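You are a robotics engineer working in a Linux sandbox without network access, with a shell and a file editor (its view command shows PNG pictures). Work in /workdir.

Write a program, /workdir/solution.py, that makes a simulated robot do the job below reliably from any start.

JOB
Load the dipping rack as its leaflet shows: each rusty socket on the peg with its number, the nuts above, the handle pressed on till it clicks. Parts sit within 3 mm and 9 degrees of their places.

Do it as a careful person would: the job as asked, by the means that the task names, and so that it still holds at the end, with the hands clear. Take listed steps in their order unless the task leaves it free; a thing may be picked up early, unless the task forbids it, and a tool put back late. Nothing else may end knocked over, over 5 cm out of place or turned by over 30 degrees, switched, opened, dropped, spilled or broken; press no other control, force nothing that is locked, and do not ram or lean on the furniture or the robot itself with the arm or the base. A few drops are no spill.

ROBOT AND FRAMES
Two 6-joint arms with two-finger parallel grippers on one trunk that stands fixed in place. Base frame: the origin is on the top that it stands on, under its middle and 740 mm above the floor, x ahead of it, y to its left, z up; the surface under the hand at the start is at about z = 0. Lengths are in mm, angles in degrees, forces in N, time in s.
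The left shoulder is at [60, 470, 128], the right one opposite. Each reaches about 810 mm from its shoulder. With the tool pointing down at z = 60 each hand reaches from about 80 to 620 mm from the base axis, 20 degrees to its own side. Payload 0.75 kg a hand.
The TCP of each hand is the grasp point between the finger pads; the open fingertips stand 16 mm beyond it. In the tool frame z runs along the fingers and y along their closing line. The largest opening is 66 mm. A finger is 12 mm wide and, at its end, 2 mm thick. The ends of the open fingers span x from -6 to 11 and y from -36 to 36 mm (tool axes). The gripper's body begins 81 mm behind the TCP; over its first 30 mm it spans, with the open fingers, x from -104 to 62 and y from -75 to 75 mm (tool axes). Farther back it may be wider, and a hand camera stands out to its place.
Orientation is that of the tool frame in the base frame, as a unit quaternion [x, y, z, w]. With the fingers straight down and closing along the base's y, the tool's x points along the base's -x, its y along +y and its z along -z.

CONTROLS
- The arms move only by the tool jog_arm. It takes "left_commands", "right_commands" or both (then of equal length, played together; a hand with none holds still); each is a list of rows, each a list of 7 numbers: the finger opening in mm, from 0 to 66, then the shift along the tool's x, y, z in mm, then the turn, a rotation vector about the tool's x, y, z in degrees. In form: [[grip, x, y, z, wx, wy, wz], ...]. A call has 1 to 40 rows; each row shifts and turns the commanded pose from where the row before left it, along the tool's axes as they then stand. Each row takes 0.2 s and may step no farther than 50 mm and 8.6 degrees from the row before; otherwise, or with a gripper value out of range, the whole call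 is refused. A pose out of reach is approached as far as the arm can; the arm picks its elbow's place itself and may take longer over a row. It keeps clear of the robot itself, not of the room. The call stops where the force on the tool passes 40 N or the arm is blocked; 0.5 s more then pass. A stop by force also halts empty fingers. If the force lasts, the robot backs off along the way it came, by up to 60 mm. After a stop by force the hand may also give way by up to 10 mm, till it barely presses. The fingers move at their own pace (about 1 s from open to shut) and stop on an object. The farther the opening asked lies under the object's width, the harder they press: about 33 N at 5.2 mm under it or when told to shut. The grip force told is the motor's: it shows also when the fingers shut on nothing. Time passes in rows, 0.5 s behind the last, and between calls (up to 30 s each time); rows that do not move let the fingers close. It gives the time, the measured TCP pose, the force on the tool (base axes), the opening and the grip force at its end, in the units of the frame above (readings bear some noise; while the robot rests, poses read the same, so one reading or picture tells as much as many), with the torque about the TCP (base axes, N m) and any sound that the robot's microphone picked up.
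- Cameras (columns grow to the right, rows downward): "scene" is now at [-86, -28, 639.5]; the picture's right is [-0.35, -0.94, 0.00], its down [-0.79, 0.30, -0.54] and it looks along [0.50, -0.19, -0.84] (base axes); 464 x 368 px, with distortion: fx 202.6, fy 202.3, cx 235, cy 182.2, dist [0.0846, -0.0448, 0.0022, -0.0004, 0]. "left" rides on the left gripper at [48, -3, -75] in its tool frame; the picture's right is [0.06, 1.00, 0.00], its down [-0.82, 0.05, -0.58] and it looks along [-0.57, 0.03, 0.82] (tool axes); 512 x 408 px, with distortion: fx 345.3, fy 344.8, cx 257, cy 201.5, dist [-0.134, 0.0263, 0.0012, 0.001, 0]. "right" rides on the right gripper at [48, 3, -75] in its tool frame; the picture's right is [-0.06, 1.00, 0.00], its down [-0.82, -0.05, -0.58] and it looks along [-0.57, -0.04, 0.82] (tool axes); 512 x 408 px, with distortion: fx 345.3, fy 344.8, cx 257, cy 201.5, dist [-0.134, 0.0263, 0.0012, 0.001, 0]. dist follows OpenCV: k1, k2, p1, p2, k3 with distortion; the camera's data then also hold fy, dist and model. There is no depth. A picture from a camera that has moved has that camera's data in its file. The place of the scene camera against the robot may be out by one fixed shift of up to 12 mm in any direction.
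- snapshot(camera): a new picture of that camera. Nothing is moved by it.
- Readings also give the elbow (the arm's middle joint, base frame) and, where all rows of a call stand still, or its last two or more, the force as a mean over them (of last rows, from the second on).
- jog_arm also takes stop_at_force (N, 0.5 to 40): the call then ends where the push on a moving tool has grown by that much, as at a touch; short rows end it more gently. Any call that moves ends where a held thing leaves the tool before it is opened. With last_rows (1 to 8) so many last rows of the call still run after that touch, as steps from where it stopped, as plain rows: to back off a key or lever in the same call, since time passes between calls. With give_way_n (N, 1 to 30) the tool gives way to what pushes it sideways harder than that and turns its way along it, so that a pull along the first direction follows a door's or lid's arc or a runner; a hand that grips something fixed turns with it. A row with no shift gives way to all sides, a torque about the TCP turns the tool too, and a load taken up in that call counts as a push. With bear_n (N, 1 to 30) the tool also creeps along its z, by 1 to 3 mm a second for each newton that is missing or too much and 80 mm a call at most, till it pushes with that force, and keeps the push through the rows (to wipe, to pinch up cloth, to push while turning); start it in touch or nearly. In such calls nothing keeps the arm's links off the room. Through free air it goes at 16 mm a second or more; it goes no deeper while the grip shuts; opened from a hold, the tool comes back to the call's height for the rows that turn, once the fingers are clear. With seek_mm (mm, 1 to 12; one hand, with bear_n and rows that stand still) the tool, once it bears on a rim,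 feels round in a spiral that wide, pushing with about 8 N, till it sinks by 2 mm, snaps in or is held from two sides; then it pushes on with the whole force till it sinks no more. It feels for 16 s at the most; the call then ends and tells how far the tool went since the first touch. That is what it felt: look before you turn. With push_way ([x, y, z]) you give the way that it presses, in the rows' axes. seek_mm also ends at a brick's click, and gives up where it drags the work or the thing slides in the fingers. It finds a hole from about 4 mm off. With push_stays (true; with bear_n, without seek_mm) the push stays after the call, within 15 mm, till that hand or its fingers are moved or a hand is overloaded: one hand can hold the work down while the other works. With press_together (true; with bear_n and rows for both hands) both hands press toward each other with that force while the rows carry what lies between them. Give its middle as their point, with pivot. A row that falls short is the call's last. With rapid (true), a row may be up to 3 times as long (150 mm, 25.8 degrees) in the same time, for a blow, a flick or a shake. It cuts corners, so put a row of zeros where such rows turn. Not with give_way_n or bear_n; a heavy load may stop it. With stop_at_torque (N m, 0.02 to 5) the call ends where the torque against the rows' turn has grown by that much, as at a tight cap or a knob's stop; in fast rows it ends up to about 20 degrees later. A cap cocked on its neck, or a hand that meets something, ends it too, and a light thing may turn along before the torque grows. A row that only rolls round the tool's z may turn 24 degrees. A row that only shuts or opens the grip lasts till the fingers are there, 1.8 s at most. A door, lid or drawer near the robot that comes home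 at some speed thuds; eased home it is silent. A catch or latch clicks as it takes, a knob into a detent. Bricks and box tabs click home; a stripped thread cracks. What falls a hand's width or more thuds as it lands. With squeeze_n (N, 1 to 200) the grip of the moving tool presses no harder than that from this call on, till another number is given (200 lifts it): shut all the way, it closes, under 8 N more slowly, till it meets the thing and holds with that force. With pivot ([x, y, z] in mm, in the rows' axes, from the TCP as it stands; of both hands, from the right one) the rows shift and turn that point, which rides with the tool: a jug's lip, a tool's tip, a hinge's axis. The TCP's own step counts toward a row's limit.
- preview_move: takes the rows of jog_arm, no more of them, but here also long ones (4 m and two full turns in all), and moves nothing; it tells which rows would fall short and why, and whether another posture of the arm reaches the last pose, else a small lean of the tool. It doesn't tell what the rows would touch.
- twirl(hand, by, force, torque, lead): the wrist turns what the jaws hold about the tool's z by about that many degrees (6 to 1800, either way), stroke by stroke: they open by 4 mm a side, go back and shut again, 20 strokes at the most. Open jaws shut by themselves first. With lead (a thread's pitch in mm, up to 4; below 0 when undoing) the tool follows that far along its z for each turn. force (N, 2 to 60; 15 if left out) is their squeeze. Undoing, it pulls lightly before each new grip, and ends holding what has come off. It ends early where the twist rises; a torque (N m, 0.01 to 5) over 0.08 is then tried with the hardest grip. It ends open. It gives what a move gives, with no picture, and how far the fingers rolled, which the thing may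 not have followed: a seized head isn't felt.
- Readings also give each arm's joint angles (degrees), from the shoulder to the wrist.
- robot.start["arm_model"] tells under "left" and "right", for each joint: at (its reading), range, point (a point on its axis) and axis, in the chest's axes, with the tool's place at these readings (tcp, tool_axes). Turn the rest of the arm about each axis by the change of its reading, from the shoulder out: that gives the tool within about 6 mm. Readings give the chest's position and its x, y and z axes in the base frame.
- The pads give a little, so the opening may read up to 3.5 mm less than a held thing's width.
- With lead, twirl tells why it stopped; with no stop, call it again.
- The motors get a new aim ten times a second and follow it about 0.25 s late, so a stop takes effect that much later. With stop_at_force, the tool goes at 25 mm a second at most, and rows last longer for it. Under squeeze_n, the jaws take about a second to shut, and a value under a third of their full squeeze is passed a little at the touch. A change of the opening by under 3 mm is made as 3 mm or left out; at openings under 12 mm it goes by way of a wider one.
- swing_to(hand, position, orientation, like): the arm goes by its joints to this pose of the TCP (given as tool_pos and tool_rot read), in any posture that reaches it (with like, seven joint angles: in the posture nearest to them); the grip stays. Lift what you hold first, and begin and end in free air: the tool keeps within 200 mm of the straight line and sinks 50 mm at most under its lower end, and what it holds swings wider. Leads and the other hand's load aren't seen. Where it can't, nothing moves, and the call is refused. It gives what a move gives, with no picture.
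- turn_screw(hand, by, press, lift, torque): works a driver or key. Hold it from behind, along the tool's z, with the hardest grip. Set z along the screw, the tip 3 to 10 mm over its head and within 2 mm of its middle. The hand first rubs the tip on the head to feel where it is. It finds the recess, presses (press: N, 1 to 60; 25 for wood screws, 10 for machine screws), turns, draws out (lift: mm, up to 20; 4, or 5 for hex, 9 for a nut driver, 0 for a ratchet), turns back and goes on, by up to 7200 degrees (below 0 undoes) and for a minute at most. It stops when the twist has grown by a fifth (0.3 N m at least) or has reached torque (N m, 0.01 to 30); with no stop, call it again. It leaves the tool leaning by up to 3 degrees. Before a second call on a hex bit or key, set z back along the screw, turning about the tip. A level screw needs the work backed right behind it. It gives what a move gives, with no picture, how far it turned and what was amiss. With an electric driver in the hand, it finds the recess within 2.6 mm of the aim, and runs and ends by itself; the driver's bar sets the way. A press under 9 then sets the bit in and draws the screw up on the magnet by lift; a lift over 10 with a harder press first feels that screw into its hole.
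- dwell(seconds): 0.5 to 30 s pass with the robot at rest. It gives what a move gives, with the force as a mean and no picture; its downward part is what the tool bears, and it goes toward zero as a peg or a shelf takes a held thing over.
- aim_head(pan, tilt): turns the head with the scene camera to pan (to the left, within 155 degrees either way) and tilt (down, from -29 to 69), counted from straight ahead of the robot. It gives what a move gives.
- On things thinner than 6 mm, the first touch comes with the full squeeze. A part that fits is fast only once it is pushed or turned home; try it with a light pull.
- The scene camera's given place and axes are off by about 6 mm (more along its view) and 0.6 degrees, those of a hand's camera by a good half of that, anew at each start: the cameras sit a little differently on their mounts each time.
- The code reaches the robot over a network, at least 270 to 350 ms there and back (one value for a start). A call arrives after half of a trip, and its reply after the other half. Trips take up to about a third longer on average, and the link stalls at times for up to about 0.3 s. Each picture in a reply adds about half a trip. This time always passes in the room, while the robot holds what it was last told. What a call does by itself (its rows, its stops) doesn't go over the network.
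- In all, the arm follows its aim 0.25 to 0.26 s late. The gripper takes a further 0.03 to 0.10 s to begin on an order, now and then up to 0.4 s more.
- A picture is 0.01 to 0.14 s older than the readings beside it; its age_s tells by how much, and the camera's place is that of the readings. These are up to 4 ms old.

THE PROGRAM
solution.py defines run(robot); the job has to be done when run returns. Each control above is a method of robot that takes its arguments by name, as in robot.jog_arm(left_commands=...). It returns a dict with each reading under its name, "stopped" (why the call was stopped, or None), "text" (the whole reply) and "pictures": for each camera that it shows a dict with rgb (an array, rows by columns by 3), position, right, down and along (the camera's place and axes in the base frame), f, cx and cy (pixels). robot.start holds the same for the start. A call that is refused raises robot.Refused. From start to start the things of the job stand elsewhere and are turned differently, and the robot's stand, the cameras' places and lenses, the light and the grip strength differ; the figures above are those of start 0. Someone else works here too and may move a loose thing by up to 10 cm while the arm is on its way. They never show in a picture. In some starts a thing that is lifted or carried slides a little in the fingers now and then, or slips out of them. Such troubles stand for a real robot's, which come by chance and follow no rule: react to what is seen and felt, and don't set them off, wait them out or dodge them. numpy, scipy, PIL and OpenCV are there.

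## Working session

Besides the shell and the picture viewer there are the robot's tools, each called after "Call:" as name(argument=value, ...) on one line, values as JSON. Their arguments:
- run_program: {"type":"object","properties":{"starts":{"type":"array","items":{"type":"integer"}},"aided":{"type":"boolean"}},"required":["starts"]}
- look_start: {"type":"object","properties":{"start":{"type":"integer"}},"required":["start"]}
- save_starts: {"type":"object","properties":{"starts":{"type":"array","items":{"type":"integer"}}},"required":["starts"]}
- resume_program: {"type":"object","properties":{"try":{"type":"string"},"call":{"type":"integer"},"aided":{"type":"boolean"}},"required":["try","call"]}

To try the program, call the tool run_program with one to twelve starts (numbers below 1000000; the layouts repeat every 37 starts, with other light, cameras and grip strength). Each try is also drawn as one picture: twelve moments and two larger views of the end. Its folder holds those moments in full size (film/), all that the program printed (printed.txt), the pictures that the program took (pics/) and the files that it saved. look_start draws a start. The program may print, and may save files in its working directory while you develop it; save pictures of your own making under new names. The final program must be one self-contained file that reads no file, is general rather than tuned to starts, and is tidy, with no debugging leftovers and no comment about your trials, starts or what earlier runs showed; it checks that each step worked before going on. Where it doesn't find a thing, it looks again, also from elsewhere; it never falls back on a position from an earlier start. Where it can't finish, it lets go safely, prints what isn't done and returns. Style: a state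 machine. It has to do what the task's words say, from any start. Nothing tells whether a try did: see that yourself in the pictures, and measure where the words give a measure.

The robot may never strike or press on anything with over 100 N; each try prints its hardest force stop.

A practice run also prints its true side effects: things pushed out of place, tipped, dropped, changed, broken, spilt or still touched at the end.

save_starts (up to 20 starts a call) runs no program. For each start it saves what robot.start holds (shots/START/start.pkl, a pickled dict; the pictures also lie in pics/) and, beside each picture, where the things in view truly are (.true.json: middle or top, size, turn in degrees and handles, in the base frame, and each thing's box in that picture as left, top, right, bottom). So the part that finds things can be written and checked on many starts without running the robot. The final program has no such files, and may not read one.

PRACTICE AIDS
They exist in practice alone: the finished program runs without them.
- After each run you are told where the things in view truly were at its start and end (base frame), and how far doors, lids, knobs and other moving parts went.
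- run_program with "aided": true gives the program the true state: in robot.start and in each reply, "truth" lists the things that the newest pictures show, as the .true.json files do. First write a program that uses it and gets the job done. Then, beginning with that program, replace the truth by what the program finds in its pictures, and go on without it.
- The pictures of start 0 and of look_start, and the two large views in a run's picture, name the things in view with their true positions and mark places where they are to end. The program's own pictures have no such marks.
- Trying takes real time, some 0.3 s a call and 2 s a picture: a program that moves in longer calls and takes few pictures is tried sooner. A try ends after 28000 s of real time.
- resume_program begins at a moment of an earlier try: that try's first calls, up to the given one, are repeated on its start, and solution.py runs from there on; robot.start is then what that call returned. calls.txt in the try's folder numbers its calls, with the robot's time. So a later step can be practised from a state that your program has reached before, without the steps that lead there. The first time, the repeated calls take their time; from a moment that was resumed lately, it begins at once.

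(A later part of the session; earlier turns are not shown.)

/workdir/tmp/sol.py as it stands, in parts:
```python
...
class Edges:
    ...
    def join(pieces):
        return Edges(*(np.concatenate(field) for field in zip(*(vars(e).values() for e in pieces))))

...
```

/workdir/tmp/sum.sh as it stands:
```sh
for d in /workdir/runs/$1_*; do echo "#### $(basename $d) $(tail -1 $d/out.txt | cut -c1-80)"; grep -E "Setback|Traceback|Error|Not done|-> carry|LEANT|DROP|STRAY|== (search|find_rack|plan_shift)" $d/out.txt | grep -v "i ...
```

Call:
run_program(starts=[25,26,27,28,29,30,31,32,33,34,35,36])

```text
start 25: the program ran to its end; ended at 1342 s after 879 calls; force stops 0; side effects: none; picture: runs/025_start25/film.png
truly, at the start (base frame, mm): rusty size twelve socket middle [294.0, 247.0, 13.0], turned 95.0 degrees; rusty size fourteen socket middle [418.0, 165.0, 14.0], turned 37.0 degrees; rusty size seventeen socket middle [395.0, 51.0, 15.0], turned 4.0 degrees; rusty size nineteen socket middle [305.0, 43.0, 16.0], turned 84.0 degrees; rusty size twenty-two socket middle [234.0, 37.0, 17.0], turned -142.0 degrees; rusty size twenty-four socket middle [469.0, 108.0, 18.0], turned -72.0 degrees; long grey tube middle [468.0, 179.0, 22.0], turned -17.0 degrees; blue peg deck middle [436.0, -284.0, 13.0], turned -90.0 degrees; big rusty nut middle [292.0, -297.0, 7.0], turned 70.0 degrees; big rusty nut middle [339.0, -464.0, 7.0], turned -150.0 degrees; big rusty nut middle [287.0, -403.0, 7.0], turned 121.0 degrees; big rusty nut middle [466.0, -51.0, 7.0], turned 88.0 degrees; big rusty nut middle [283.0, -221.0, 7.0], turned -112.0 degrees; big rusty nut middle [98.0, -340.0, 7.0], turned -112.0 degrees; short black collar middle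 [218.0, 151.0, 7.0], turned 96.0 degrees; orange lifting handle middle [143.0, -124.0, 12.0], turned -161.0 degrees
truly, at the end (base frame, mm): rusty size fourteen socket middle [278.0, -76.0, 25.0], turned -30.0 degrees; rusty size seventeen socket middle [278.0, -124.0, 26.0], turned -61.0 degrees; rusty size nineteen socket middle [320.0, -148.0, 27.0], turned 90.0 degrees; rusty size twenty-two socket middle [362.0, -124.0, 28.0], turned -120.0 degrees; blue peg deck middle [320.0, -100.0, 68.0], turned -90.0 degrees; big rusty nut middle [278.0, -76.0, 67.0], turned 31.0 degrees; big rusty nut middle [279.0, -123.0, 67.0], turned 149.0 degrees; big rusty nut middle [320.0, -52.0, 67.0], turned -29.0 degrees; big rusty nut middle [362.0, -76.0, 67.0], turned 30.0 degrees; big rusty nut middle [320.0, -148.0, 67.0], turned -148.0 degrees; short black collar middle [320.0, -100.0, 87.0], turned 78.0 degrees; orange lifting handle middle [320.0, -100.0, 111.0], turned 90.0 degrees; grey middle plate middle [405.0, 371.0, 16.0], turned -90.0 degrees; short silver collar middle [343.0, 440.0, 6.0], turned -90.0 degrees; wing nut middle [265.0, 359.0, 9.0], turned -90.0 degrees; wing nut middle [265.0, 427.0, 9.0], turned -90.0 degrees

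start 26: the program ran to its end; ended at 1335 s after 944 calls; force stops 1, the hardest at 43 N; side effects: none; picture: runs/025_start26/film.png
truly, at the start (base frame, mm): rusty size twelve socket middle [442.0, -142.0, 13.0], turned 173.0 degrees; rusty size fourteen socket middle [185.0, -33.0, 14.0], turned 51.0 degrees; rusty size seventeen socket middle [267.0, 300.0, 15.0], turned -39.0 degrees; rusty size nineteen socket middle [406.0, 137.0, 16.0], turned 79.0 degrees; rusty size twenty-two socket middle [404.0, 86.0, 17.0], turned 13.0 degrees; rusty size twenty-four socket middle [302.0, 168.0, 18.0], turned 87.0 degrees; long grey tube middle [241.0, 68.0, 22.0], turned 134.0 degrees; blue peg deck middle [444.0, -290.0, 13.0], turned -91.0 degrees; big rusty nut middle [239.0, -326.0, 7.0], turned -108.0 degrees; big rusty nut middle [183.0, -136.0, 7.0], turned -174.0 degrees; big rusty nut middle [252.0, -375.0, 7.0], turned -10.0 degrees; big rusty nut middle [421.0, 13.0, 7.0], turned -22.0 degrees; big rusty nut middle [203.0, -217.0, 7.0], turned -69.0 degrees; big rusty nut middle [141.0, -341.0, 7.0], turned -10.0 degrees; short black collar middle [454.0, 161.0, 7.0], turned -22.0 degrees; orange lifting handle middle [451.0, -82.0, 17.0], turned -95.0 degrees
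truly, at the end (base frame, mm): rusty size twelve socket middle [320.0, -52.0, 24.0], turned 0.0 degrees; rusty size fourteen socket middle [279.0, -76.0, 25.0], turned -30.0 degrees; rusty size seventeen socket middle [279.0, -123.0, 26.0], turned -150.0 degrees; rusty size nineteen socket middle [320.0, -147.0, 27.0], turned 0.0 degrees; rusty size twenty-two socket middle [362.0, -123.0, 28.0], turned 60.0 degrees; blue peg deck middle [320.0, -100.0, 68.0], turned -90.0 degrees; big rusty nut middle [279.0, -123.0, 67.0], turned 31.0 degrees; big rusty nut middle [362.0, -75.0, 67.0], turned -91.0 degrees; big rusty nut middle [320.0, -147.0, 67.0], turned 90.0 degrees; big rusty nut middle [320.0, -51.0, 67.0], turned -148.0 degrees; big rusty nut middle [278.0, -76.0, 67.0], turned -152.0 degrees; big rusty nut middle [361.0, -124.0, 67.0], turned -31.0 degrees; short black collar middle [320.0, -99.0, 87.0], turned -95.0 degrees; orange lifting handle middle [320.0, -100.0, 111.0], turned -90.0 degrees; grey middle plate middle [405.0, 371.0, 16.0], turned -90.0 degrees; short silver collar middle [343.0, 440.0, 6.0], turned -90.0 degrees

start 27: the program ran to its end; ended at 1059 s after 787 calls; force stops 0; side effects: none; picture: runs/025_start27/film.png
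truly, at the start (base frame, mm): rusty size twelve socket middle [125.0, 62.0, 13.0], turned -38.0 degrees; rusty size fourteen socket middle [237.0, 31.0, 14.0], turned 90.0 degrees; rusty size seventeen socket middle [434.0, 113.0, 15.0], turned 20.0 degrees; rusty size nineteen socket middle [285.0, 21.0, 16.0], turned -21.0 degrees; rusty size twenty-two socket middle [337.0, 206.0, 17.0], turned 161.0 degrees; rusty size twenty-four socket middle [545.0, 190.0, 18.0], turned -118.0 degrees; long grey tube middle [219.0, 114.0, 22.0], turned 152.0 degrees; blue peg deck middle [419.0, -268.0, 13.0], turned -93.0 degrees; big rusty nut middle [288.0, -250.0, 7.0], turned -80.0 degrees; big rusty nut middle [502.0, -453.0, 7.0], turned 79.0 degrees; big rusty nut middle [418.0, -421.0, 7.0], turned 175.0 degrees; big rusty nut middle [477.0, -396.0, 7.0], turned 77.0 degrees; big rusty nut middle [130.0, -65.0, 7.0], turned 89.0 degrees; big rusty nut middle [176.0, -274.0, 7.0], turned -66.0 degrees; short black collar middle [331.0, 135.0, 7.0], turned -68.0 degrees; orange lifting handle middle [498.0, 32.0, 12.0], turned 92.0 degrees
truly, at the end (base frame, mm): rusty size fourteen socket middle [278.0, -76.0, 25.0], turned -30.0 degrees; rusty size seventeen socket middle [278.0, -124.0, 26.0], turned -61.0 degrees; rusty size nineteen socket middle [320.0, -148.0, 27.0], turned -90.0 degrees; rusty size twenty-two socket middle [362.0, -124.0, 28.0], turned 150.0 degrees; rusty size twenty-four socket middle [361.0, -76.0, 29.0], turned 30.0 degrees; blue peg deck middle [320.0, -100.0, 68.0], turned -90.0 degrees; big rusty nut middle [362.0, -77.0, 65.0], turned 30.0 degrees; big rusty nut middle [502.0, -453.0, 7.0], turned 79.0 degrees; big rusty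 nut middle [418.0, -421.0, 7.0], turned 175.0 degrees; big rusty nut middle [477.0, -396.0, 7.0], turned 77.0 degrees; big rusty nut middle [319.0, -52.0, 65.0], turned -30.0 degrees; big rusty nut middle [199.0, -60.0, 7.0], turned 150.0 degrees; short black collar middle [331.0, 135.0, 7.0], turned -68.0 degrees; orange lifting handle middle [498.0, 32.0, 12.0], turned 92.0 degrees; grey middle plate middle [405.0, 370.0, 16.0], turned -90.0 degrees; short silver collar middle [343.0, 440.0, 6.0], turned -90.0 degrees

start 28: the program ran to its end; ended at 1353 s after 1017 calls; force stops 0; side effects: none; picture: runs/025_start28/film.png
truly, at the start (base frame, mm): rusty size twelve socket middle [189.0, 68.0, 13.0], turned -20.0 degrees; rusty size fourteen socket middle [363.0, 80.0, 14.0], turned -52.0 degrees; rusty size seventeen socket middle [452.0, 75.0, 15.0], turned 38.0 degrees; rusty size nineteen socket middle [481.0, 12.0, 16.0], turned 170.0 degrees; rusty size twenty-two socket middle [426.0, 271.0, 17.0], turned -66.0 degrees; rusty size twenty-four socket middle [234.0, 168.0, 18.0], turned 153.0 degrees; long grey tube middle [142.0, 29.0, 22.0], turned 35.0 degrees; blue peg deck middle [414.0, -312.0, 13.0], turned -87.0 degrees; big rusty nut middle [440.0, -112.0, 7.0], turned 109.0 degrees; big rusty nut middle [364.0, -451.0, 7.0], turned -71.0 degrees; big rusty nut middle [202.0, -376.0, 7.0], turned 108.0 degrees; big rusty nut middle [191.0, -84.0, 7.0], turned 64.0 degrees; big rusty nut middle [281.0, -331.0, 7.0], turned -29.0 degrees; big rusty nut middle [246.0, -429.0, 7.0], turned 6.0 degrees; short black collar middle [301.0, 204.0, 7.0], turned 2.0 degrees; orange lifting handle middle [362.0, 144.0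, 12.0], turned 172.0 degrees
truly, at the end (base frame, mm): rusty size twelve socket middle [320.0, -52.0, 24.0], turned -180.0 degrees; rusty size fourteen socket middle [278.0, -76.0, 25.0], turned -121.0 degrees; rusty size seventeen socket middle [278.0, -124.0, 26.0], turned -60.0 degrees; rusty size nineteen socket middle [320.0, -148.0, 27.0], turned -89.0 degrees; rusty size twenty-two socket middle [362.0, -124.0, 28.0], turned -30.0 degrees; blue peg deck middle [320.0, -100.0, 68.0], turned -30.0 degrees; big rusty nut middle [361.0, -76.0, 67.0], turned -149.0 degrees; big rusty nut middle [278.0, -123.0, 67.0], turned 149.0 degrees; big rusty nut middle [320.0, -52.0, 67.0], turned -91.0 degrees; big rusty nut middle [278.0, -75.0, 67.0], turned -90.0 degrees; big rusty nut middle [319.0, -148.0, 67.0], turned 91.0 degrees; short black collar middle [320.0, -100.0, 87.0], turned -66.0 degrees; orange lifting handle middle [320.0, -100.0, 111.0], turned 90.0 degrees; grey middle plate middle [405.0, 370.0, 16.0], turned -90.0 degrees; short silver collar middle [343.0, 440.0, 6.0], turned -90.0 degrees; wing nut middle [265.0, 359.0, 9.0], turned -90.0 degrees

start 29: the program ran to its end; ended at 1305 s after 965 calls; force stops 0; side effects: none; picture: runs/025_start29/film.png
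truly, at the start (base frame, mm): rusty size twelve socket middle [91.0, -92.0, 13.0], turned -178.0 degrees; rusty size fourteen socket middle [246.0, 56.0, 14.0], turned 94.0 degrees; rusty size seventeen socket middle [450.0, 72.0, 15.0], turned 69.0 degrees; rusty size nineteen socket middle [163.0, 35.0, 16.0], turned 141.0 degrees; rusty size twenty-two socket middle [377.0, 117.0, 17.0], turned -150.0 degrees; rusty size twenty-four socket middle [356.0, 53.0, 18.0], turned 13.0 degrees; long grey tube middle [280.0, 150.0, 22.0], turned 60.0 degrees; blue peg deck middle [431.0, -365.0, 13.0], turned -91.0 degrees; big rusty nut middle [166.0, -132.0, 7.0], turned -131.0 degrees; big rusty nut middle [172.0, -290.0, 7.0], turned -39.0 degrees; big rusty nut middle [253.0, -523.0, 7.0], turned 178.0 degrees; big rusty nut middle [183.0, -440.0, 7.0], turned -166.0 degrees; big rusty nut middle [308.0, -524.0, 7.0], turned 21.0 degrees; big rusty nut middle [207.0, -347.0, 7.0], turned -113.0 degrees; short black collar middle [452.0, 10.0, 7.0], turned 93.0 degrees; orange lifting handle middle [438.0, -64.0, 12.0], turned -11.0 degrees
truly, at the end (base frame, mm): rusty size twelve socket middle [320.0, -152.0, 24.0], turned 0.0 degrees; rusty size fourteen socket middle [278.0, -176.0, 25.0], turned -30.0 degrees; rusty size seventeen socket middle [278.0, -224.0, 26.0], turned -60.0 degrees; rusty size nineteen socket middle [319.0, -248.0, 27.0], turned 180.0 degrees; rusty size twenty-two socket middle [361.0, -224.0, 28.0], turned -120.0 degrees; long grey tube middle [320.0, -201.0, 33.0], turned 23.0 degrees; blue peg deck middle [320.0, -200.0, 68.0], turned -91.0 degrees; big rusty nut middle [362.0, -177.0, 67.0], turned -30.0 degrees; big rusty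 nut middle [321.0, -153.0, 67.0], turned -152.0 degrees; big rusty nut middle [360.0, -226.0, 67.0], turned 29.0 degrees; big rusty nut middle [278.0, -223.0, 67.0], turned -91.0 degrees; big rusty nut middle [319.0, -248.0, 67.0], turned 150.0 degrees; big rusty nut middle [278.0, -175.0, 67.0], turned -150.0 degrees; short black collar middle [319.0, -200.0, 87.0], turned 96.0 degrees; orange lifting handle middle [320.0, -200.0, 111.0], turned -90.0 degrees; short silver collar middle [343.0, 395.0, 6.0], turned -90.0 degrees

start 30: the program ran to its end; ended at 1317 s after 901 calls; force stops 0; side effects: none; picture: runs/025_start30/film.png
truly, at the start (base frame, mm): rusty size twelve socket middle [182.0, -20.0, 13.0], turned -85.0 degrees; rusty size fourteen socket middle [169.0, -232.0, 14.0], turned -108.0 degrees; rusty size seventeen socket middle [433.0, 18.0, 15.0], turned -113.0 degrees; rusty size nineteen socket middle [400.0, 108.0, 16.0], turned 178.0 degrees; rusty size twenty-two socket middle [438.0, 179.0, 17.0], turned 141.0 degrees; rusty size twenty-four socket middle [474.0, 78.0, 18.0], turned -150.0 degrees; long grey tube middle [287.0, 233.0, 22.0], turned -179.0 degrees; blue peg deck middle [440.0, -283.0, 13.0], turned -95.0 degrees; big rusty nut middle [387.0, -416.0, 7.0], turned 81.0 degrees; big rusty nut middle [286.0, -234.0, 7.0], turned 98.0 degrees; big rusty nut middle [379.0, -467.0, 7.0], turned 179.0 degrees; big rusty nut middle [113.0, -236.0, 7.0], turned 23.0 degrees; big rusty nut middle [255.0, -282.0, 7.0], turned -162.0 degrees; big rusty nut middle [312.0, -403.0, 7.0], turned -171.0 degrees; short black collar middle [298.0, 92.0, 7.0], turned 154.0 degrees; orange lifting handle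 middle [456.0, -40.0, 12.0], turned -172.0 degrees
truly, at the end (base frame, mm): rusty size twelve socket middle [320.0, -52.0, 24.0], turned -176.0 degrees; rusty size fourteen socket middle [278.0, -76.0, 25.0], turned 150.0 degrees; rusty size seventeen socket middle [279.0, -124.0, 26.0], turned -150.0 degrees; rusty size nineteen socket middle [320.0, -148.0, 27.0], turned 178.0 degrees; rusty size twenty-two socket middle [362.0, -123.0, 28.0], turned 150.0 degrees; rusty size twenty-four socket middle [362.0, -75.0, 29.0], turned -60.0 degrees; long grey tube middle [321.0, -99.0, 33.0], turned 175.0 degrees; blue peg deck middle [320.0, -100.0, 68.0], turned -91.0 degrees; big rusty nut middle [320.0, -148.0, 67.0], turned 149.0 degrees; big rusty nut middle [363.0, -76.0, 67.0], turned -152.0 degrees; big rusty nut middle [361.0, -125.0, 67.0], turned -94.0 degrees; big rusty nut middle [279.0, -74.0, 67.0], turned -32.0 degrees; big rusty nut middle [321.0, -52.0, 67.0], turned 88.0 degrees; big rusty nut middle [279.0, -123.0, 67.0], turned -151.0 degrees; short black collar middle [320.0, -99.0, 87.0], turned 155.0 degrees; orange lifting handle middle [320.0, -100.0, 111.0], turned -92.0 degrees

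start 31: the program ran to its end; ended at 1391 s after 1032 calls; force stops 0; side effects: none; picture: runs/025_start31/film.png
truly, at the start (base frame, mm): rusty size twelve socket middle [371.0, 207.0, 13.0], turned 92.0 degrees; rusty size fourteen socket middle [256.0, -214.0, 14.0], turned 7.0 degrees; rusty size seventeen socket middle [446.0, -28.0, 15.0], turned 74.0 degrees; rusty size nineteen socket middle [185.0, -119.0, 16.0], turned 16.0 degrees; rusty size twenty-two socket middle [471.0, -89.0, 17.0], turned -57.0 degrees; rusty size twenty-four socket middle [471.0, 93.0, 18.0], turned -57.0 degrees; long grey tube middle [383.0, 69.0, 22.0], turned -127.0 degrees; blue peg deck middle [418.0, -283.0, 13.0], turned -84.0 degrees; big rusty nut middle [88.0, -45.0, 7.0], turned 1.0 degrees; big rusty nut middle [506.0, -429.0, 7.0], turned -9.0 degrees; big rusty nut middle [267.0, -319.0, 7.0], turned 152.0 degrees; big rusty nut middle [282.0, -479.0, 7.0], turned 113.0 degrees; big rusty nut middle [452.0, -159.0, 7.0], turned 11.0 degrees; big rusty nut middle [447.0, -400.0, 7.0], turned -140.0 degrees; short black collar middle [282.0, 208.0, 7.0], turned 87.0 degrees; orange lifting handle middle [266.0, 30.0, 12.0], turned -178.0 degrees
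truly, at the end (base frame, mm): rusty size twelve socket middle [320.0, -52.0, 24.0], turned -90.0 degrees; rusty size fourteen socket middle [279.0, -76.0, 25.0], turned -120.0 degrees; rusty size seventeen socket middle [279.0, -124.0, 26.0], turned 29.0 degrees; rusty size nineteen socket middle [320.0, -148.0, 27.0], turned 0.0 degrees; rusty size twenty-two socket middle [362.0, -124.0, 28.0], turned 60.0 degrees; rusty size twenty-four socket middle [362.0, -76.0, 29.0], turned 30.0 degrees; long grey tube middle [320.0, -100.0, 33.0], turned -151.0 degrees; blue peg deck middle [320.0, -100.0, 68.0], turned -31.0 degrees; big rusty nut middle [278.0, -75.0, 67.0], turned 29.0 degrees; big rusty nut middle [319.0, -148.0, 67.0], turned 90.0 degrees; big rusty nut middle [320.0, -52.0, 67.0], turned 29.0 degrees; big rusty nut middle [361.0, -125.0, 67.0], turned 149.0 degrees; big rusty nut middle [362.0, -77.0, 67.0], turned 149.0 degrees; big rusty nut middle [278.0, -124.0, 67.0], turned -90.0 degrees; short black collar middle [320.0, -100.0, 87.0], turned 14.0 degrees; orange lifting handle middle [320.0, -100.0, 111.0], turned 90.0 degrees

start 32: the program ran to its end; ended at 1246 s after 883 calls; force stops 0; side effects: none; picture: runs/025_start32/film.png
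truly, at the start (base frame, mm): rusty size twelve socket middle [400.0, -62.0, 13.0], turned 58.0 degrees; rusty size fourteen socket middle [126.0, -149.0, 14.0], turned -107.0 degrees; rusty size seventeen socket middle [117.0, -32.0, 15.0], turned -168.0 degrees; rusty size nineteen socket middle [294.0, 128.0, 16.0], turned -80.0 degrees; rusty size twenty-two socket middle [387.0, -173.0, 17.0], turned -42.0 degrees; rusty size twenty-four socket middle [427.0, 100.0, 18.0], turned 89.0 degrees; long grey tube middle [233.0, 96.0, 22.0], turned 35.0 degrees; blue peg deck middle [390.0, -314.0, 13.0], turned -92.0 degrees; big rusty nut middle [422.0, -455.0, 7.0], turned 77.0 degrees; big rusty nut middle [213.0, -307.0, 7.0], turned -36.0 degrees; big rusty nut middle [172.0, -229.0, 7.0], turned -100.0 degrees; big rusty nut middle [313.0, -445.0, 7.0], turned 116.0 degrees; big rusty nut middle [41.0, -205.0, 7.0], turned -55.0 degrees; big rusty nut middle [439.0, -109.0, 7.0], turned -137.0 degrees; short black collar middle [452.0, 20.0, 7.0], turned 94.0 degrees; orange lifting handle middle [374.0, 227.0, 12.0], turned -21.0 degrees
truly, at the end (base frame, mm): rusty size twelve socket middle [270.0, -52.0, 24.0], turned -89.0 degrees; rusty size fourteen socket middle [229.0, -76.0, 25.0], turned 150.0 degrees; blue peg deck middle [270.0, -100.0, 68.0], turned -30.0 degrees; big rusty nut middle [228.0, -76.0, 67.0], turned 148.0 degrees; big rusty nut middle [311.0, -76.0, 67.0], turned 31.0 degrees; big rusty nut middle [271.0, -147.0, 67.0], turned -150.0 degrees; big rusty nut middle [228.0, -124.0, 67.0], turned -90.0 degrees; big rusty nut middle [271.0, -51.0, 67.0], turned 91.0 degrees; orange lifting handle middle [270.0, -100.0, 111.0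], turned -92.0 degrees; grey middle plate middle [355.0, 370.0, 16.0], turned -90.0 degrees; batten rest middle [400.0, 383.0, 7.0], turned -90.0 degrees; red cover plate middle [445.0, 383.0, 17.0], turned -90.0 degrees; short silver collar middle [293.0, 440.0, 6.0], turned -90.0 degrees; short silver collar middle [293.0, 495.0, 6.0], turned -90.0 degrees; wing nut middle [215.0, 359.0, 9.0], turned -90.0 degrees; wing nut middle [215.0, 427.0, 9.0], turned -90.0 degrees

start 33: the program ran to its end; ended at 1217 s after 949 calls; force stops 0; side effects: none; picture: runs/025_start33/film.png
truly, at the start (base frame, mm): rusty size twelve socket middle [323.0, 25.0, 13.0], turned 170.0 degrees; rusty size fourteen socket middle [165.0, 30.0, 14.0], turned 69.0 degrees; rusty size seventeen socket middle [483.0, 51.0, 15.0], turned 24.0 degrees; rusty size nineteen socket middle [325.0, 273.0, 16.0], turned -99.0 degrees; rusty size twenty-two socket middle [125.0, -40.0, 17.0], turned 95.0 degrees; rusty size twenty-four socket middle [271.0, 44.0, 18.0], turned 69.0 degrees; long grey tube middle [233.0, 98.0, 22.0], turned -153.0 degrees; blue peg deck middle [501.0, -393.0, 13.0], turned -166.0 degrees; big rusty nut middle [298.0, -226.0, 7.0], turned -86.0 degrees; big rusty nut middle [354.0, -295.0, 7.0], turned -20.0 degrees; big rusty nut middle [280.0, -300.0, 7.0], turned -163.0 degrees; big rusty nut middle [478.0, -84.0, 7.0], turned -143.0 degrees; big rusty nut middle [229.0, -394.0, 7.0], turned 106.0 degrees; big rusty nut middle [175.0, -233.0, 7.0], turned 130.0 degrees; short black collar middle [447.0, -190.0, 7.0], turned 168.0 degrees; orange lifting handle middle [420.0, 32.0, 12.0], turned 27.0 degrees
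truly, at the end (base frame, mm): rusty size fourteen socket middle [279.0, -76.0, 25.0], turned -30.0 degrees; rusty size seventeen socket middle [278.0, -124.0, 26.0], turned -59.0 degrees; rusty size nineteen socket middle [320.0, -148.0, 27.0], turned 180.0 degrees; rusty size twenty-two socket middle [362.0, -123.0, 28.0], turned 150.0 degrees; blue peg deck middle [320.0, -100.0, 68.0], turned -151.0 degrees; big rusty nut middle [361.0, -76.0, 67.0], turned 32.0 degrees; big rusty nut middle [278.0, -123.0, 67.0], turned 29.0 degrees; big rusty nut middle [319.0, -147.0, 67.0], turned -91.0 degrees; big rusty nut middle [321.0, -52.0, 67.0], turned 89.0 degrees; big rusty nut middle [279.0, -76.0, 67.0], turned 89.0 degrees; short black collar middle [320.0, -100.0, 87.0], turned -166.0 degrees; orange lifting handle middle [320.0, -100.0, 111.0], turned -90.0 degrees; grey middle plate middle [405.0, 370.0, 16.0], turned -90.0 degrees; short silver collar middle [343.0, 440.0, 6.0], turned -90.0 degrees; wing nut middle [265.0, 359.0, 9.0], turned -90.0 degrees; wing nut middle [265.0, 427.0, 9.0], turned -90.0 degrees

start 34: the program ran to its end; ended at 1472 s after 1130 calls; force stops 0; side effects: none; picture: runs/025_start34/film.png
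truly, at the start (base frame, mm): rusty size twelve socket middle [272.0, 171.0, 13.0], turned -74.0 degrees; rusty size fourteen socket middle [421.0, 98.0, 14.0], turned 158.0 degrees; rusty size seventeen socket middle [177.0, 63.0, 15.0], turned -80.0 degrees; rusty size nineteen socket middle [490.0, 54.0, 16.0], turned 43.0 degrees; rusty size twenty-two socket middle [271.0, 69.0, 17.0], turned 115.0 degrees; rusty size twenty-four socket middle [363.0, 182.0, 18.0], turned -5.0 degrees; long grey tube middle [81.0, 146.0, 22.0], turned -174.0 degrees; blue peg deck middle [444.0, -268.0, 13.0], turned -88.0 degrees; big rusty nut middle [135.0, -315.0, 7.0], turned -53.0 degrees; big rusty nut middle [157.0, -126.0, 7.0], turned -178.0 degrees; big rusty nut middle [397.0, -401.0, 7.0], turned 23.0 degrees; big rusty nut middle [255.0, -384.0, 7.0], turned -72.0 degrees; big rusty nut middle [231.0, -249.0, 7.0], turned 122.0 degrees; big rusty nut middle [327.0, -238.0, 7.0], turned -155.0 degrees; short black collar middle [439.0, -48.0, 7.0], turned -102.0 degrees; orange lifting handle middle [159.0, -14.0, 12.0], turned -166.0 degrees
truly, at the end (base frame, mm): rusty size twelve socket middle [320.0, -52.0, 24.0], turned 90.0 degrees; rusty size fourteen socket middle [279.0, -76.0, 25.0], turned 60.0 degrees; rusty size seventeen socket middle [279.0, -123.0, 26.0], turned -150.0 degrees; rusty size nineteen socket middle [320.0, -148.0, 27.0], turned 0.0 degrees; rusty size twenty-two socket middle [361.0, -124.0, 28.0], turned 150.0 degrees; blue peg deck middle [320.0, -100.0, 68.0], turned -90.0 degrees; big rusty nut middle [279.0, -123.0, 67.0], turned -31.0 degrees; big rusty nut middle [321.0, -52.0, 67.0], turned 30.0 degrees; big rusty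 nut middle [320.0, -147.0, 67.0], turned 30.0 degrees; big rusty nut middle [278.0, -75.0, 67.0], turned 30.0 degrees; orange lifting handle middle [320.0, -100.0, 111.0], turned 87.0 degrees; grey middle plate middle [405.0, 370.0, 16.0], turned -90.0 degrees; short silver collar middle [343.0, 440.0, 6.0], turned -90.0 degrees; wing nut middle [265.0, 359.0, 9.0], turned -90.0 degrees; wing nut middle [265.0, 427.0, 9.0], turned -90.0 degrees; batten rest middle [450.0, 383.0, 7.0], turned -90.0 degrees

start 35: the program ran to its end; ended at 1373 s after 1061 calls; force stops 0; side effects: none; picture: runs/025_start35/film.png
truly, at the start (base frame, mm): rusty size twelve socket middle [114.0, 71.0, 13.0], turned 104.0 degrees; rusty size fourteen socket middle [178.0, -118.0, 14.0], turned 138.0 degrees; rusty size seventeen socket middle [475.0, 20.0, 15.0], turned 115.0 degrees; rusty size nineteen socket middle [285.0, 172.0, 16.0], turned -86.0 degrees; rusty size twenty-two socket middle [328.0, 107.0, 17.0], turned 111.0 degrees; rusty size twenty-four socket middle [380.0, 269.0, 18.0], turned -174.0 degrees; long grey tube middle [209.0, 75.0, 22.0], turned -89.0 degrees; blue peg deck middle [479.0, -465.0, 13.0], turned -47.0 degrees; big rusty nut middle [493.0, -198.0, 7.0], turned -6.0 degrees; big rusty nut middle [288.0, -235.0, 7.0], turned -161.0 degrees; big rusty nut middle [455.0, -277.0, 7.0], turned 87.0 degrees; big rusty nut middle [462.0, -336.0, 7.0], turned -11.0 degrees; big rusty nut middle [235.0, -483.0, 7.0], turned 180.0 degrees; big rusty nut middle [127.0, -183.0, 7.0], turned 144.0 degrees; short black collar middle [333.0, 51.0, 7.0], turned 8.0 degrees; orange lifting handle middle [425.0, 123.0, 12.0],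 turned -137.0 degrees
truly, at the end (base frame, mm): rusty size twelve socket middle [320.0, -52.0, 24.0], turned -90.0 degrees; rusty size fourteen socket middle [279.0, -76.0, 25.0], turned 60.0 degrees; rusty size seventeen socket middle [279.0, -124.0, 26.0], turned 30.0 degrees; rusty size nineteen socket middle [320.0, -147.0, 27.0], turned -90.0 degrees; rusty size twenty-two socket middle [362.0, -123.0, 28.0], turned 150.0 degrees; blue peg deck middle [320.0, -100.0, 68.0], turned 28.0 degrees; big rusty nut middle [322.0, -51.0, 67.0], turned -153.0 degrees; big rusty nut middle [362.0, -77.0, 67.0], turned -32.0 degrees; big rusty nut middle [278.0, -121.0, 67.0], turned 148.0 degrees; big rusty nut middle [318.0, -147.0, 67.0], turned 88.0 degrees; big rusty nut middle [280.0, -74.0, 67.0], turned 87.0 degrees; short black collar middle [320.0, -100.0, 87.0], turned 19.0 degrees; orange lifting handle middle [320.0, -100.0, 111.0], turned 89.0 degrees; grey middle plate middle [405.0, 371.0, 16.0], turned -90.0 degrees; short silver collar middle [343.0, 440.0, 6.0], turned -90.0 degrees; wing nut middle [265.0, 359.0, 9.0], turned -90.0 degrees

start 36: the program ran to its end; ended at 1589 s after 1136 calls; force stops 1, the hardest at 40 N; side effects: none; picture: runs/025_start36/film.png
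truly, at the start (base frame, mm): rusty size twelve socket middle [489.0, -34.0, 13.0], turned 58.0 degrees; rusty size fourteen socket middle [135.0, 69.0, 14.0], turned -128.0 degrees; rusty size seventeen socket middle [195.0, 204.0, 15.0], turned 169.0 degrees; rusty size nineteen socket middle [466.0, 154.0, 16.0], turned -89.0 degrees; rusty size twenty-two socket middle [448.0, 74.0, 17.0], turned -6.0 degrees; rusty size twenty-four socket middle [370.0, 82.0, 18.0], turned -52.0 degrees; long grey tube middle [337.0, 18.0, 22.0], turned 64.0 degrees; blue peg deck middle [553.0, -285.0, 13.0], turned -13.0 degrees; big rusty nut middle [469.0, 18.0, 7.0], turned 101.0 degrees; big rusty nut middle [218.0, -510.0, 7.0], turned 160.0 degrees; big rusty nut middle [264.0, -338.0, 7.0], turned 111.0 degrees; big rusty nut middle [125.0, -254.0, 7.0], turned -25.0 degrees; big rusty nut middle [372.0, -463.0, 7.0], turned -129.0 degrees; big rusty nut middle [152.0, -186.0, 7.0], turned -158.0 degrees; short black collar middle [275.0, 109.0, 7.0], turned 70.0 degrees; orange lifting handle middle [278.0, 204.0, 12.0], turned 121.0 degrees
truly, at the end (base frame, mm): rusty size fourteen socket middle [278.0, -76.0, 25.0], turned 150.0 degrees; rusty size nineteen socket middle [320.0, -147.0, 27.0], turned 180.0 degrees; rusty size twenty-two socket middle [362.0, -124.0, 28.0], turned 60.0 degrees; blue peg deck middle [320.0, -100.0, 68.0], turned 31.0 degrees; big rusty nut middle [319.0, -52.0, 67.0], turned -29.0 degrees; big rusty nut middle [277.0, -77.0, 67.0], turned 91.0 degrees; big rusty nut middle [279.0, -124.0, 67.0], turned 91.0 degrees; big rusty nut middle [321.0, -148.0, 67.0], turned -29.0 degrees; big rusty nut middle [362.0, -75.0, 67.0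], turned -29.0 degrees; orange lifting handle middle [320.0, -100.0, 111.0], turned 89.0 degrees; grey middle plate middle [405.0, 371.0, 16.0], turned -90.0 degrees; short silver collar middle [343.0, 440.0, 6.0], turned -90.0 degrees; wing nut middle [265.0, 359.0, 9.0], turned -90.0 degrees; wing nut middle [265.0, 427.0, 9.0], turned -90.0 degrees; batten rest middle [450.0, 383.0, 7.0], turned -90.0 degrees; short silver collar middle [343.0, 495.0, 6.0], turned -90.0 degrees
```

```bash
cd /workdir; bash tmp/sum.sh 025 130 | sed 's/; the commanded.*//'
```

```text
#### 025_start25 The rack is loaded.
[74] == plan_shift tube t 131.6 cpu 22
[149] == plan_shift socket 24 t 244.2 cpu 30
[314] == plan_shift socket 14 t 492.4 cpu 44
Setback: the left arm stopped: stopped in row 8 (left hand): the held thing left the tool
[329] == search socket 14 t 517.6 cpu 45
[369] == plan_shift socket 12 t 579.5 cpu 48
[599] == plan_shift nut t 925.9 cpu 62
[708] == plan_shift collar t 1097.7 cpu 67
[772] == plan_shift handle t 1198.0 cpu 74
[826]   -> carry [ 2.3  2.7 30.6] [array([-0.87,  0.88,  0.  ])]
[835]   -> carry [-1.1 -0.6 26. ] [array([ 0.02, -0.73,  0.  ])]
[842]   -> carry [ 1.3  1.5 25.7] [array([0.58, 0.79, 0.  ])]
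[854]   -> carry [ 1.1  1.1 27.5] [array([ 0.11, -0.46,  0.  ])]
#### 025_start26 The rack is loaded.
[122] == plan_shift socket 24 t 203.1 cpu 23
[178] == plan_shift socket 22 t 299.5 cpu 28
[238] == plan_shift socket 19 t 396.0 cpu 34
[305] == plan_shift socket 17 t 492.8 cpu 39
[700] == plan_shift nut t 1018.3 cpu 57
[776] == plan_shift collar t 1142.2 cpu 61
#### 025_start27 Not done: nut, nut, nut, nut, collar, handle
[100]   -> carry [ -0.7  -1.7 104.5] [array([0.21, 0.09, 0.  ])]
[112]   -> carry [ -2.2   0.5 108.6] [array([-1.34, -0.05,  0.  ])]
[122]   -> carry [ -0.6  -0.6 107.4] [array([-0.01, -0.93,  0.  ])]
[154] == plan_shift socket 24 t 238.2 cpu 20
[225] == plan_shift socket 22 t 346.2 cpu 26
[353] == plan_shift socket 17 t 508.0 cpu 34
[694] == find_rack nut t 934.6 cpu 48
Setback: the rack is not where it was
[700] == find_rack nut t 942.4 cpu 48
Setback: the rack is not where it was
[706] == find_rack nut t 950.0 cpu 49
Setback: the rack is not where it was
[712] == find_rack nut t 957.4 cpu 49
Setback: the rack is not where it was
[718] == find_rack nut t 965.0 cpu 50
Setback: the rack is not where it was
[724] == find_rack nut t 972.5 cpu 50
Setback: the rack is not where it was
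[730] == find_rack nut t 980.1 cpu 51
Setback: the rack is not where it was
[736] == find_rack nut t 987.7 cpu 51
Setback: the rack is not where it was
[742] == find_rack nut t 995.5 cpu 52
Setback: the rack is not where it was
[748] == find_rack nut t 1002.8 cpu 52
Setback: the rack is not where it was
[754] == find_rack nut t 1010.5 cpu 52
Setback: the rack is not where it was
[760] == find_rack nut t 1018.2 cpu 53
Setback: the rack is not where it was
[766] == find_rack nut t 1025.8 cpu 53
Setback: the rack is not where it was
[772] == find_rack nut t 1033.3 cpu 54
Setback: the rack is not where it was
Not done: nut, nut, nut, nut, collar, handle
#### 025_start28 The rack is loaded.
[167] == plan_shift socket 24 t 203.5 cpu 22
[227] == plan_shift socket 22 t 299.4 cpu 27
Setback: the socket 22 is not where it was
Setback: the socket 22 is not where it was
[330] == plan_shift socket 19 t 425.2 cpu 35
[389] == plan_shift socket 17 t 513.8 cpu 40
[701] == plan_shift nut t 910.8 cpu 56
[847] == plan_shift collar t 1115.2 cpu 63
[920] == plan_shift handle t 1217.2 cpu 71
[947] == plan_shift handle t 1258.5 cpu 73
#### 025_start29 The rack is loaded.
[73] == plan_shift tube t 116.7 cpu 16
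[183] == plan_shift socket 22 t 285.6 cpu 27
Setback: the right arm stopped: stopped in row 8 (right hand): the held thing left the tool
[305] == search socket 19 t 421.0 cpu 35
[400] == plan_shift socket 17 t 512.8 cpu 40
[722] == plan_shift nut t 937.5 cpu 57
[912] == plan_shift handle t 1218.0 cpu 66
#### 025_start30 The rack is loaded.
[75] == plan_shift tube t 131.0 cpu 20
[148] == plan_shift socket 24 t 242.3 cpu 26
[206] == plan_shift socket 22 t 338.7 cpu 30
[265] == plan_shift socket 19 t 432.3 cpu 35
[775] == plan_shift handle t 1132.4 cpu 59
[798] == plan_shift handle t 1169.8 cpu 60
[841]   -> carry [-0.5  1.3 28.6] [array([-0.16,  0.94,  0.  ])]
[852]   -> carry [ 0.1 -0.7 24.4] [array([ 0.09, -0.7 ,  0.  ])]
[864]   -> carry [-0.4 -0.8 24.3] [array([ 0.47, -0.88,  0.  ])]
#### 025_start31 The rack is loaded.
[75] == plan_shift tube t 122.9 cpu 17
[192] == plan_shift socket 24 t 250.8 cpu 24
[407] == plan_shift socket 12 t 561.8 cpu 38
[795] == plan_shift collar t 1095.7 cpu 55
[909] == plan_shift handle t 1213.6 cpu 63
[944] == plan_shift handle t 1266.1 cpu 65
[997]   -> carry [ 2.1  5.5 32.6] [array([0.81, 0.41, 0.  ])]
[1006]   -> carry [-0.6 -0.3 27. ] [array([0.03, 0.16, 0.  ])]
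#### 025_start32 The rack is loaded.
[123] == plan_shift socket 24 t 198.9 cpu 21
Setback: the socket 24 is not where it was
Setback: the socket 24 is not where it was
[227] == plan_shift socket 19 t 374.7 cpu 32
[702] == plan_shift collar t 977.0 cpu 53
[770] == plan_shift handle t 1082.4 cpu 61
[802] == plan_shift handle t 1127.2 cpu 62
#### 025_start33 The rack is loaded.
[152]   -> carry [ 1.1  2.2 22.8] [array([0.65, 1.48, 0.  ])]
[243] == plan_shift socket 19 t 333.6 cpu 28
[346] == plan_shift socket 17 t 441.1 cpu 33
[851] == plan_shift handle t 1077.2 cpu 59
[900]   -> carry [-1.6 -2.1 23.3] [array([-0.32,  0.06,  0.  ])]
[907]   -> carry [ 0.9 -0.1 27.7] [array([0.77, 0.36, 0.  ])]
#### 025_start34 The rack is loaded.
[112]   -> carry [ -1.3  -1.1 106. ] [array([ 0.23, -0.88,  0.  ])]
[145] == plan_shift socket 24 t 210.6 cpu 19
Setback: the right arm stopped: stopped in row 8 (right hand): the held thing left the tool
[216] == search socket 22 t 326.6 cpu 25
[253] == plan_shift socket 19 t 390.0 cpu 31
[413] == plan_shift socket 14 t 552.2 cpu 41
[524] == plan_shift socket 12 t 666.3 cpu 46
Setback: the nut is not where it was
Setback: the nut is not where it was
[787] == plan_shift nut t 991.6 cpu 59
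Setback: the right arm stopped: stopped in row 8 (right hand): the held thing left the tool
[895] == search nut t 1145.9 cpu 64
[998] == plan_shift handle t 1301.8 cpu 72
[1028] == plan_shift handle t 1337.7 cpu 72
[1086]   -> carry [-0.   3.3 25.6] [array([-0.  ,  1.32,  0.  ])]
#### 025_start35 The rack is loaded.
[125] == plan_shift socket 24 t 191.2 cpu 22
[197] == plan_shift socket 22 t 290.8 cpu 28
[290]   -> carry [-0.7  1.3 18.9] [array([0.95, 0.32, 0.  ])]
[312] == plan_shift socket 19 t 415.9 cpu 34
[408]   -> carry [ 0.9 -0.9 25.5] [array([-0.03,  0.48,  0.  ])]
[424] == plan_shift socket 17 t 530.5 cpu 40
[821] == plan_shift nut t 1029.7 cpu 59
[940] == plan_shift handle t 1206.0 cpu 65
[970] == plan_shift handle t 1250.0 cpu 67
#### 025_start36 The rack is loaded.
[119] == plan_shift socket 24 t 191.7 cpu 20
Setback: the socket 24 is not where it was
Setback: the socket 24 is not where it was
[125] == search socket 24 t 203.9 cpu 22
[135]   STRAY socket 24 [346. 152.  20.] 4 m 0.95 s 1.00 [344.2 151.9  17.7] lean 0.2 hd -171.7
[135] == plan_shift socket 24 t 226.8 cpu 25
[218] == plan_shift socket 22 t 340.6 cpu 29
[317] == plan_shift socket 19 t 458.5 cpu 35
[422] == plan_shift socket 17 t 574.4 cpu 40
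[702] == plan_shift nut t 908.0 cpu 53
[870] == plan_shift nut t 1170.2 cpu 61
Setback: the right arm stopped: stopped in row 10 (right hand): the arm was blocked (hand on something outside)
Setback: the right arm stopped: stopped in row 18 (right hand): the force on the tool passed its limit at 40 N (the readings are f
[901] == plan_shift nut t 1228.6 cpu 63
[1014] == plan_shift handle t 1408.7 cpu 69
[1049] == plan_shift handle t 1461.8 cpu 71
[1106]   -> carry [ 0.4  1.3 27.4] [array([-0.35,  0.42,  0.  ])]
[1115]   -> carry [ 1.2 -0.8 25.3] [array([0.04, 0.44, 0.  ])]
```

```bash
cd /workdir; awk -F'[][]' '$2>=560 && $2<=707' runs/025_start27/out.txt | grep -E "rack m|held m|seated|== (carry|find|verify)" | cut -c1-120 | tail -32; cd tmp; python rp.py 025_start27 "694,696,700" 3 1
```

```text
[606]   seated m 0.94 s 0.60 [-0.   0.   0.1] lean 0.2 hd -0.0
[620]   held m 0.84 d [-0.2 -0.6 -0.2] turn [ 0.  -0.3 -0.1]
[620] == carry nut t 819.7 cpu 45
[623]   held m 0.89 d [ 0.  -0.  -0.2] turn [-0.3  0.2  0.1]
[623]   rack m 0.87 s 0.45 d [0.1 1.1 0.4] -0.1
[634] == verify nut t 844.3 cpu 45
[635]   rack m 0.87 s 0.78 d [-0.5 -0.1  0.4] 0.1
[635]   seated m 0.88 s 1.00 [-0.4  0.4 -1.1] lean 0.1 hd 0.2
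[660]   held m 0.93 d [-0.6 -0.6  0.1] turn [ 0.2 -0.2 -0. ]
[660] == carry nut t 872.8 cpu 46
[663]   held m 0.94 d [ 0.1 -0.  -0.2] turn [-0.2  0.1 -0.1]
[663]   rack m 0.75 s 0.43 d [-0.3 -0.5 -0.3] 0.1
[675] == verify nut t 897.6 cpu 47
[676]   rack m 0.80 s 0.81 d [-0.5 -0.8  0.2] 0.2
[676]   seated m 0.93 s 1.00 [-0.2 -0.3 -0.8] lean 1.3 hd -0.1
[691]   held m 0.91 d [-0.1 -0.6  0.2] turn [-0.  -0.4  0.5]
[691] == carry nut t 924.2 cpu 48
[694]   held m 0.91 d [ 0.1  0.  -0.1] turn [0.5 0.2 0.1]
[694]   rack m 0.52 s 0.49 d [ 0.8 -0.4 -0.9] 0.1
[694]   rack m 0.52 s 0.49 d [ 0.8 -0.4 -0.9] 0.0
[694] == find_rack nut t 934.6 cpu 48
[697]   rack m 0.73 s 0.21 d [-0.8 -0.2 -0.2] -0.2
[697] == carry nut t 938.2 cpu 48
[700]   held m 0.93 d [ 0.  0. -0.] turn [ 0.1 -0.1  0.2]
[700]   rack m 0.47 s 0.50 d [ 1.5 -0.2 -0.4] 0.3
[700]   rack m 0.47 s 0.49 d [ 1.5 -0.2 -0.2] 0.4
[700] == find_rack nut t 942.4 cpu 48
[703]   rack m 0.75 s 0.17 d [-1.   0.2  0.1] 0.9
[703] == carry nut t 945.7 cpu 49
[706]   held m 0.93 d [-0. -0.  0.] turn [ 0.   0.1 -0.1]
[706]   rack m 0.49 s 0.48 d [ 2.2 -0.4 -0.8] -0.8
[706] == find_rack nut t 950.0 cpu 49
```

View /workdir/tmp/m.png

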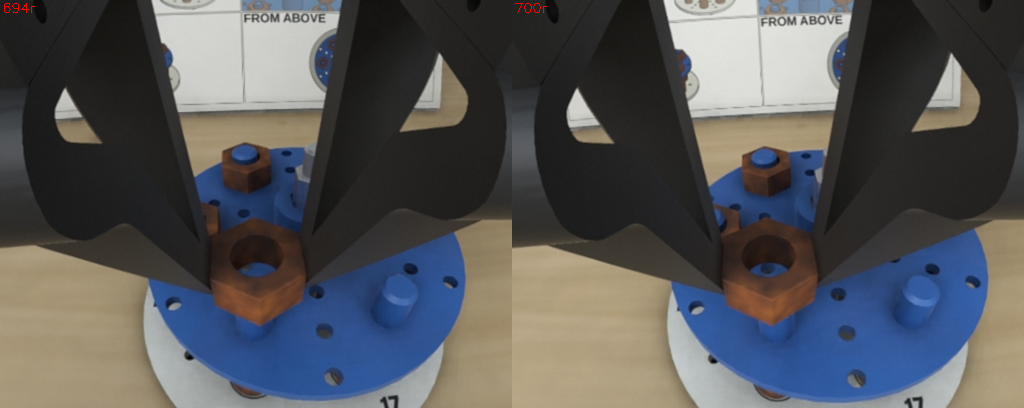

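```bash
cd /workdir; cat > tmp/z4.py <<'E'
import glob,re,sys
for d in sorted(glob.glob(f'/workdir/runs/{sys.argv[1]}_*')):
    cur=None; o=[]; h=[]
    for l in open(d+'/out.txt'):
        m=re.match(r'\[(\d+)\] == (\w+) (.*) t ',l)
        if m: cur=(m[2],m[3])
        m=re.match(r'\[(\d+)\]   rack m (\S+) s (\S+)',l)
        if m and cur[0]=='carry' and cur[1] in('nut','collar','handle'): o.append(cur[1][0]+m[2][2:])
        m=re.match(r'\[(\d+)\]   creep False miss \[(.*)\] F (\S+)',l)
        if m and cur==('insert','handle'): h.append(' '.join(m[2].split())+' F'+m[3])
    print(d[-2:],' '.join(o[:14])); print('     ',' | '.join(h))
E
python tmp/z4.py 025
```

```text
25 n84 n82 n76 n71 n74 n88 c89 h86 h89 h87 h87 h88
      -0.9 0.9 4.3 F11.1/2.7 | -0.3 -0.2 2.9 F11.1/2.7 | 0.1 0.5 4.5 F11.5/2.7 | 1.1 0.1 3.6 F8.6/2.7 | 0.7 -0.8 4.4 F8.8/2.7
26 n93 n88 n70 n85 n93 n94 c94 h93
      0.8 -1. 4. F13.1/2.4
27 n87 n75 n52 n52 n47 n47 n49 n45 n50 n42 n48 n40 n49 n50
      
28 n94 n83 n63 n65 n93 n93 c94 h94
      0.4 -0.8 3.9 F11.6/2.3
29 n85 n84 n73 n68 n83 n90 c89 h87
      0.2 -0. 4. F9.3/2.2
30 n90 n82 n80 n79 n90 n92 c92 h88 h88 h88 h89
      -0.2 0.9 4.4 F10.7/1.2 | 0.1 -0.1 3.2 F6.9/1.2 | -0.1 -0.9 3.3 F9.6/1.2 | 1.3 -0.8 4.2 F12.3/1.2
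31 n88 n80 n78 n74 n86 n89 c91 h88 h89 h91
      0.8 0.4 4.8 F10.9/1.0 | 0.6 0.5 5.1 F11.3/1.0 | 1.1 -0.3 5.2 F7.0/1.0
32 n91 n80 n74 n72 n82 n89 c94 h92
      1. -0.6 4.2 F10.0/2.8
33 n82 n73 n79 n71 n78 n89 c85 h86 h86 h87
      -0.3 0.1 5.1 F10.8/2.7 | 0.2 0.4 5.2 F12.3/2.7 | 0.5 0. 4.4 F11.9/2.7
34 n88 n80 n70 n73 n92 n89 c88 h89 h87
      -0. 1.3 4.9 F10.5/1.1 | 1.1 -0.2 5. F6.1/1.1
35 n93 n86 n71 n82 n91 n95 n95 c96 h93
      0.5 -0.3 4.4 F9.9/2.4
36 n90 n76 n70 n90 n89 n94 c93 h92 h92 h92
      -0.4 0.4 4.2 F7.2/2.2 | -0.3 1. 4.4 F11.2/2.2 | -0.1 -0.4 4. F12.8/2.2
```

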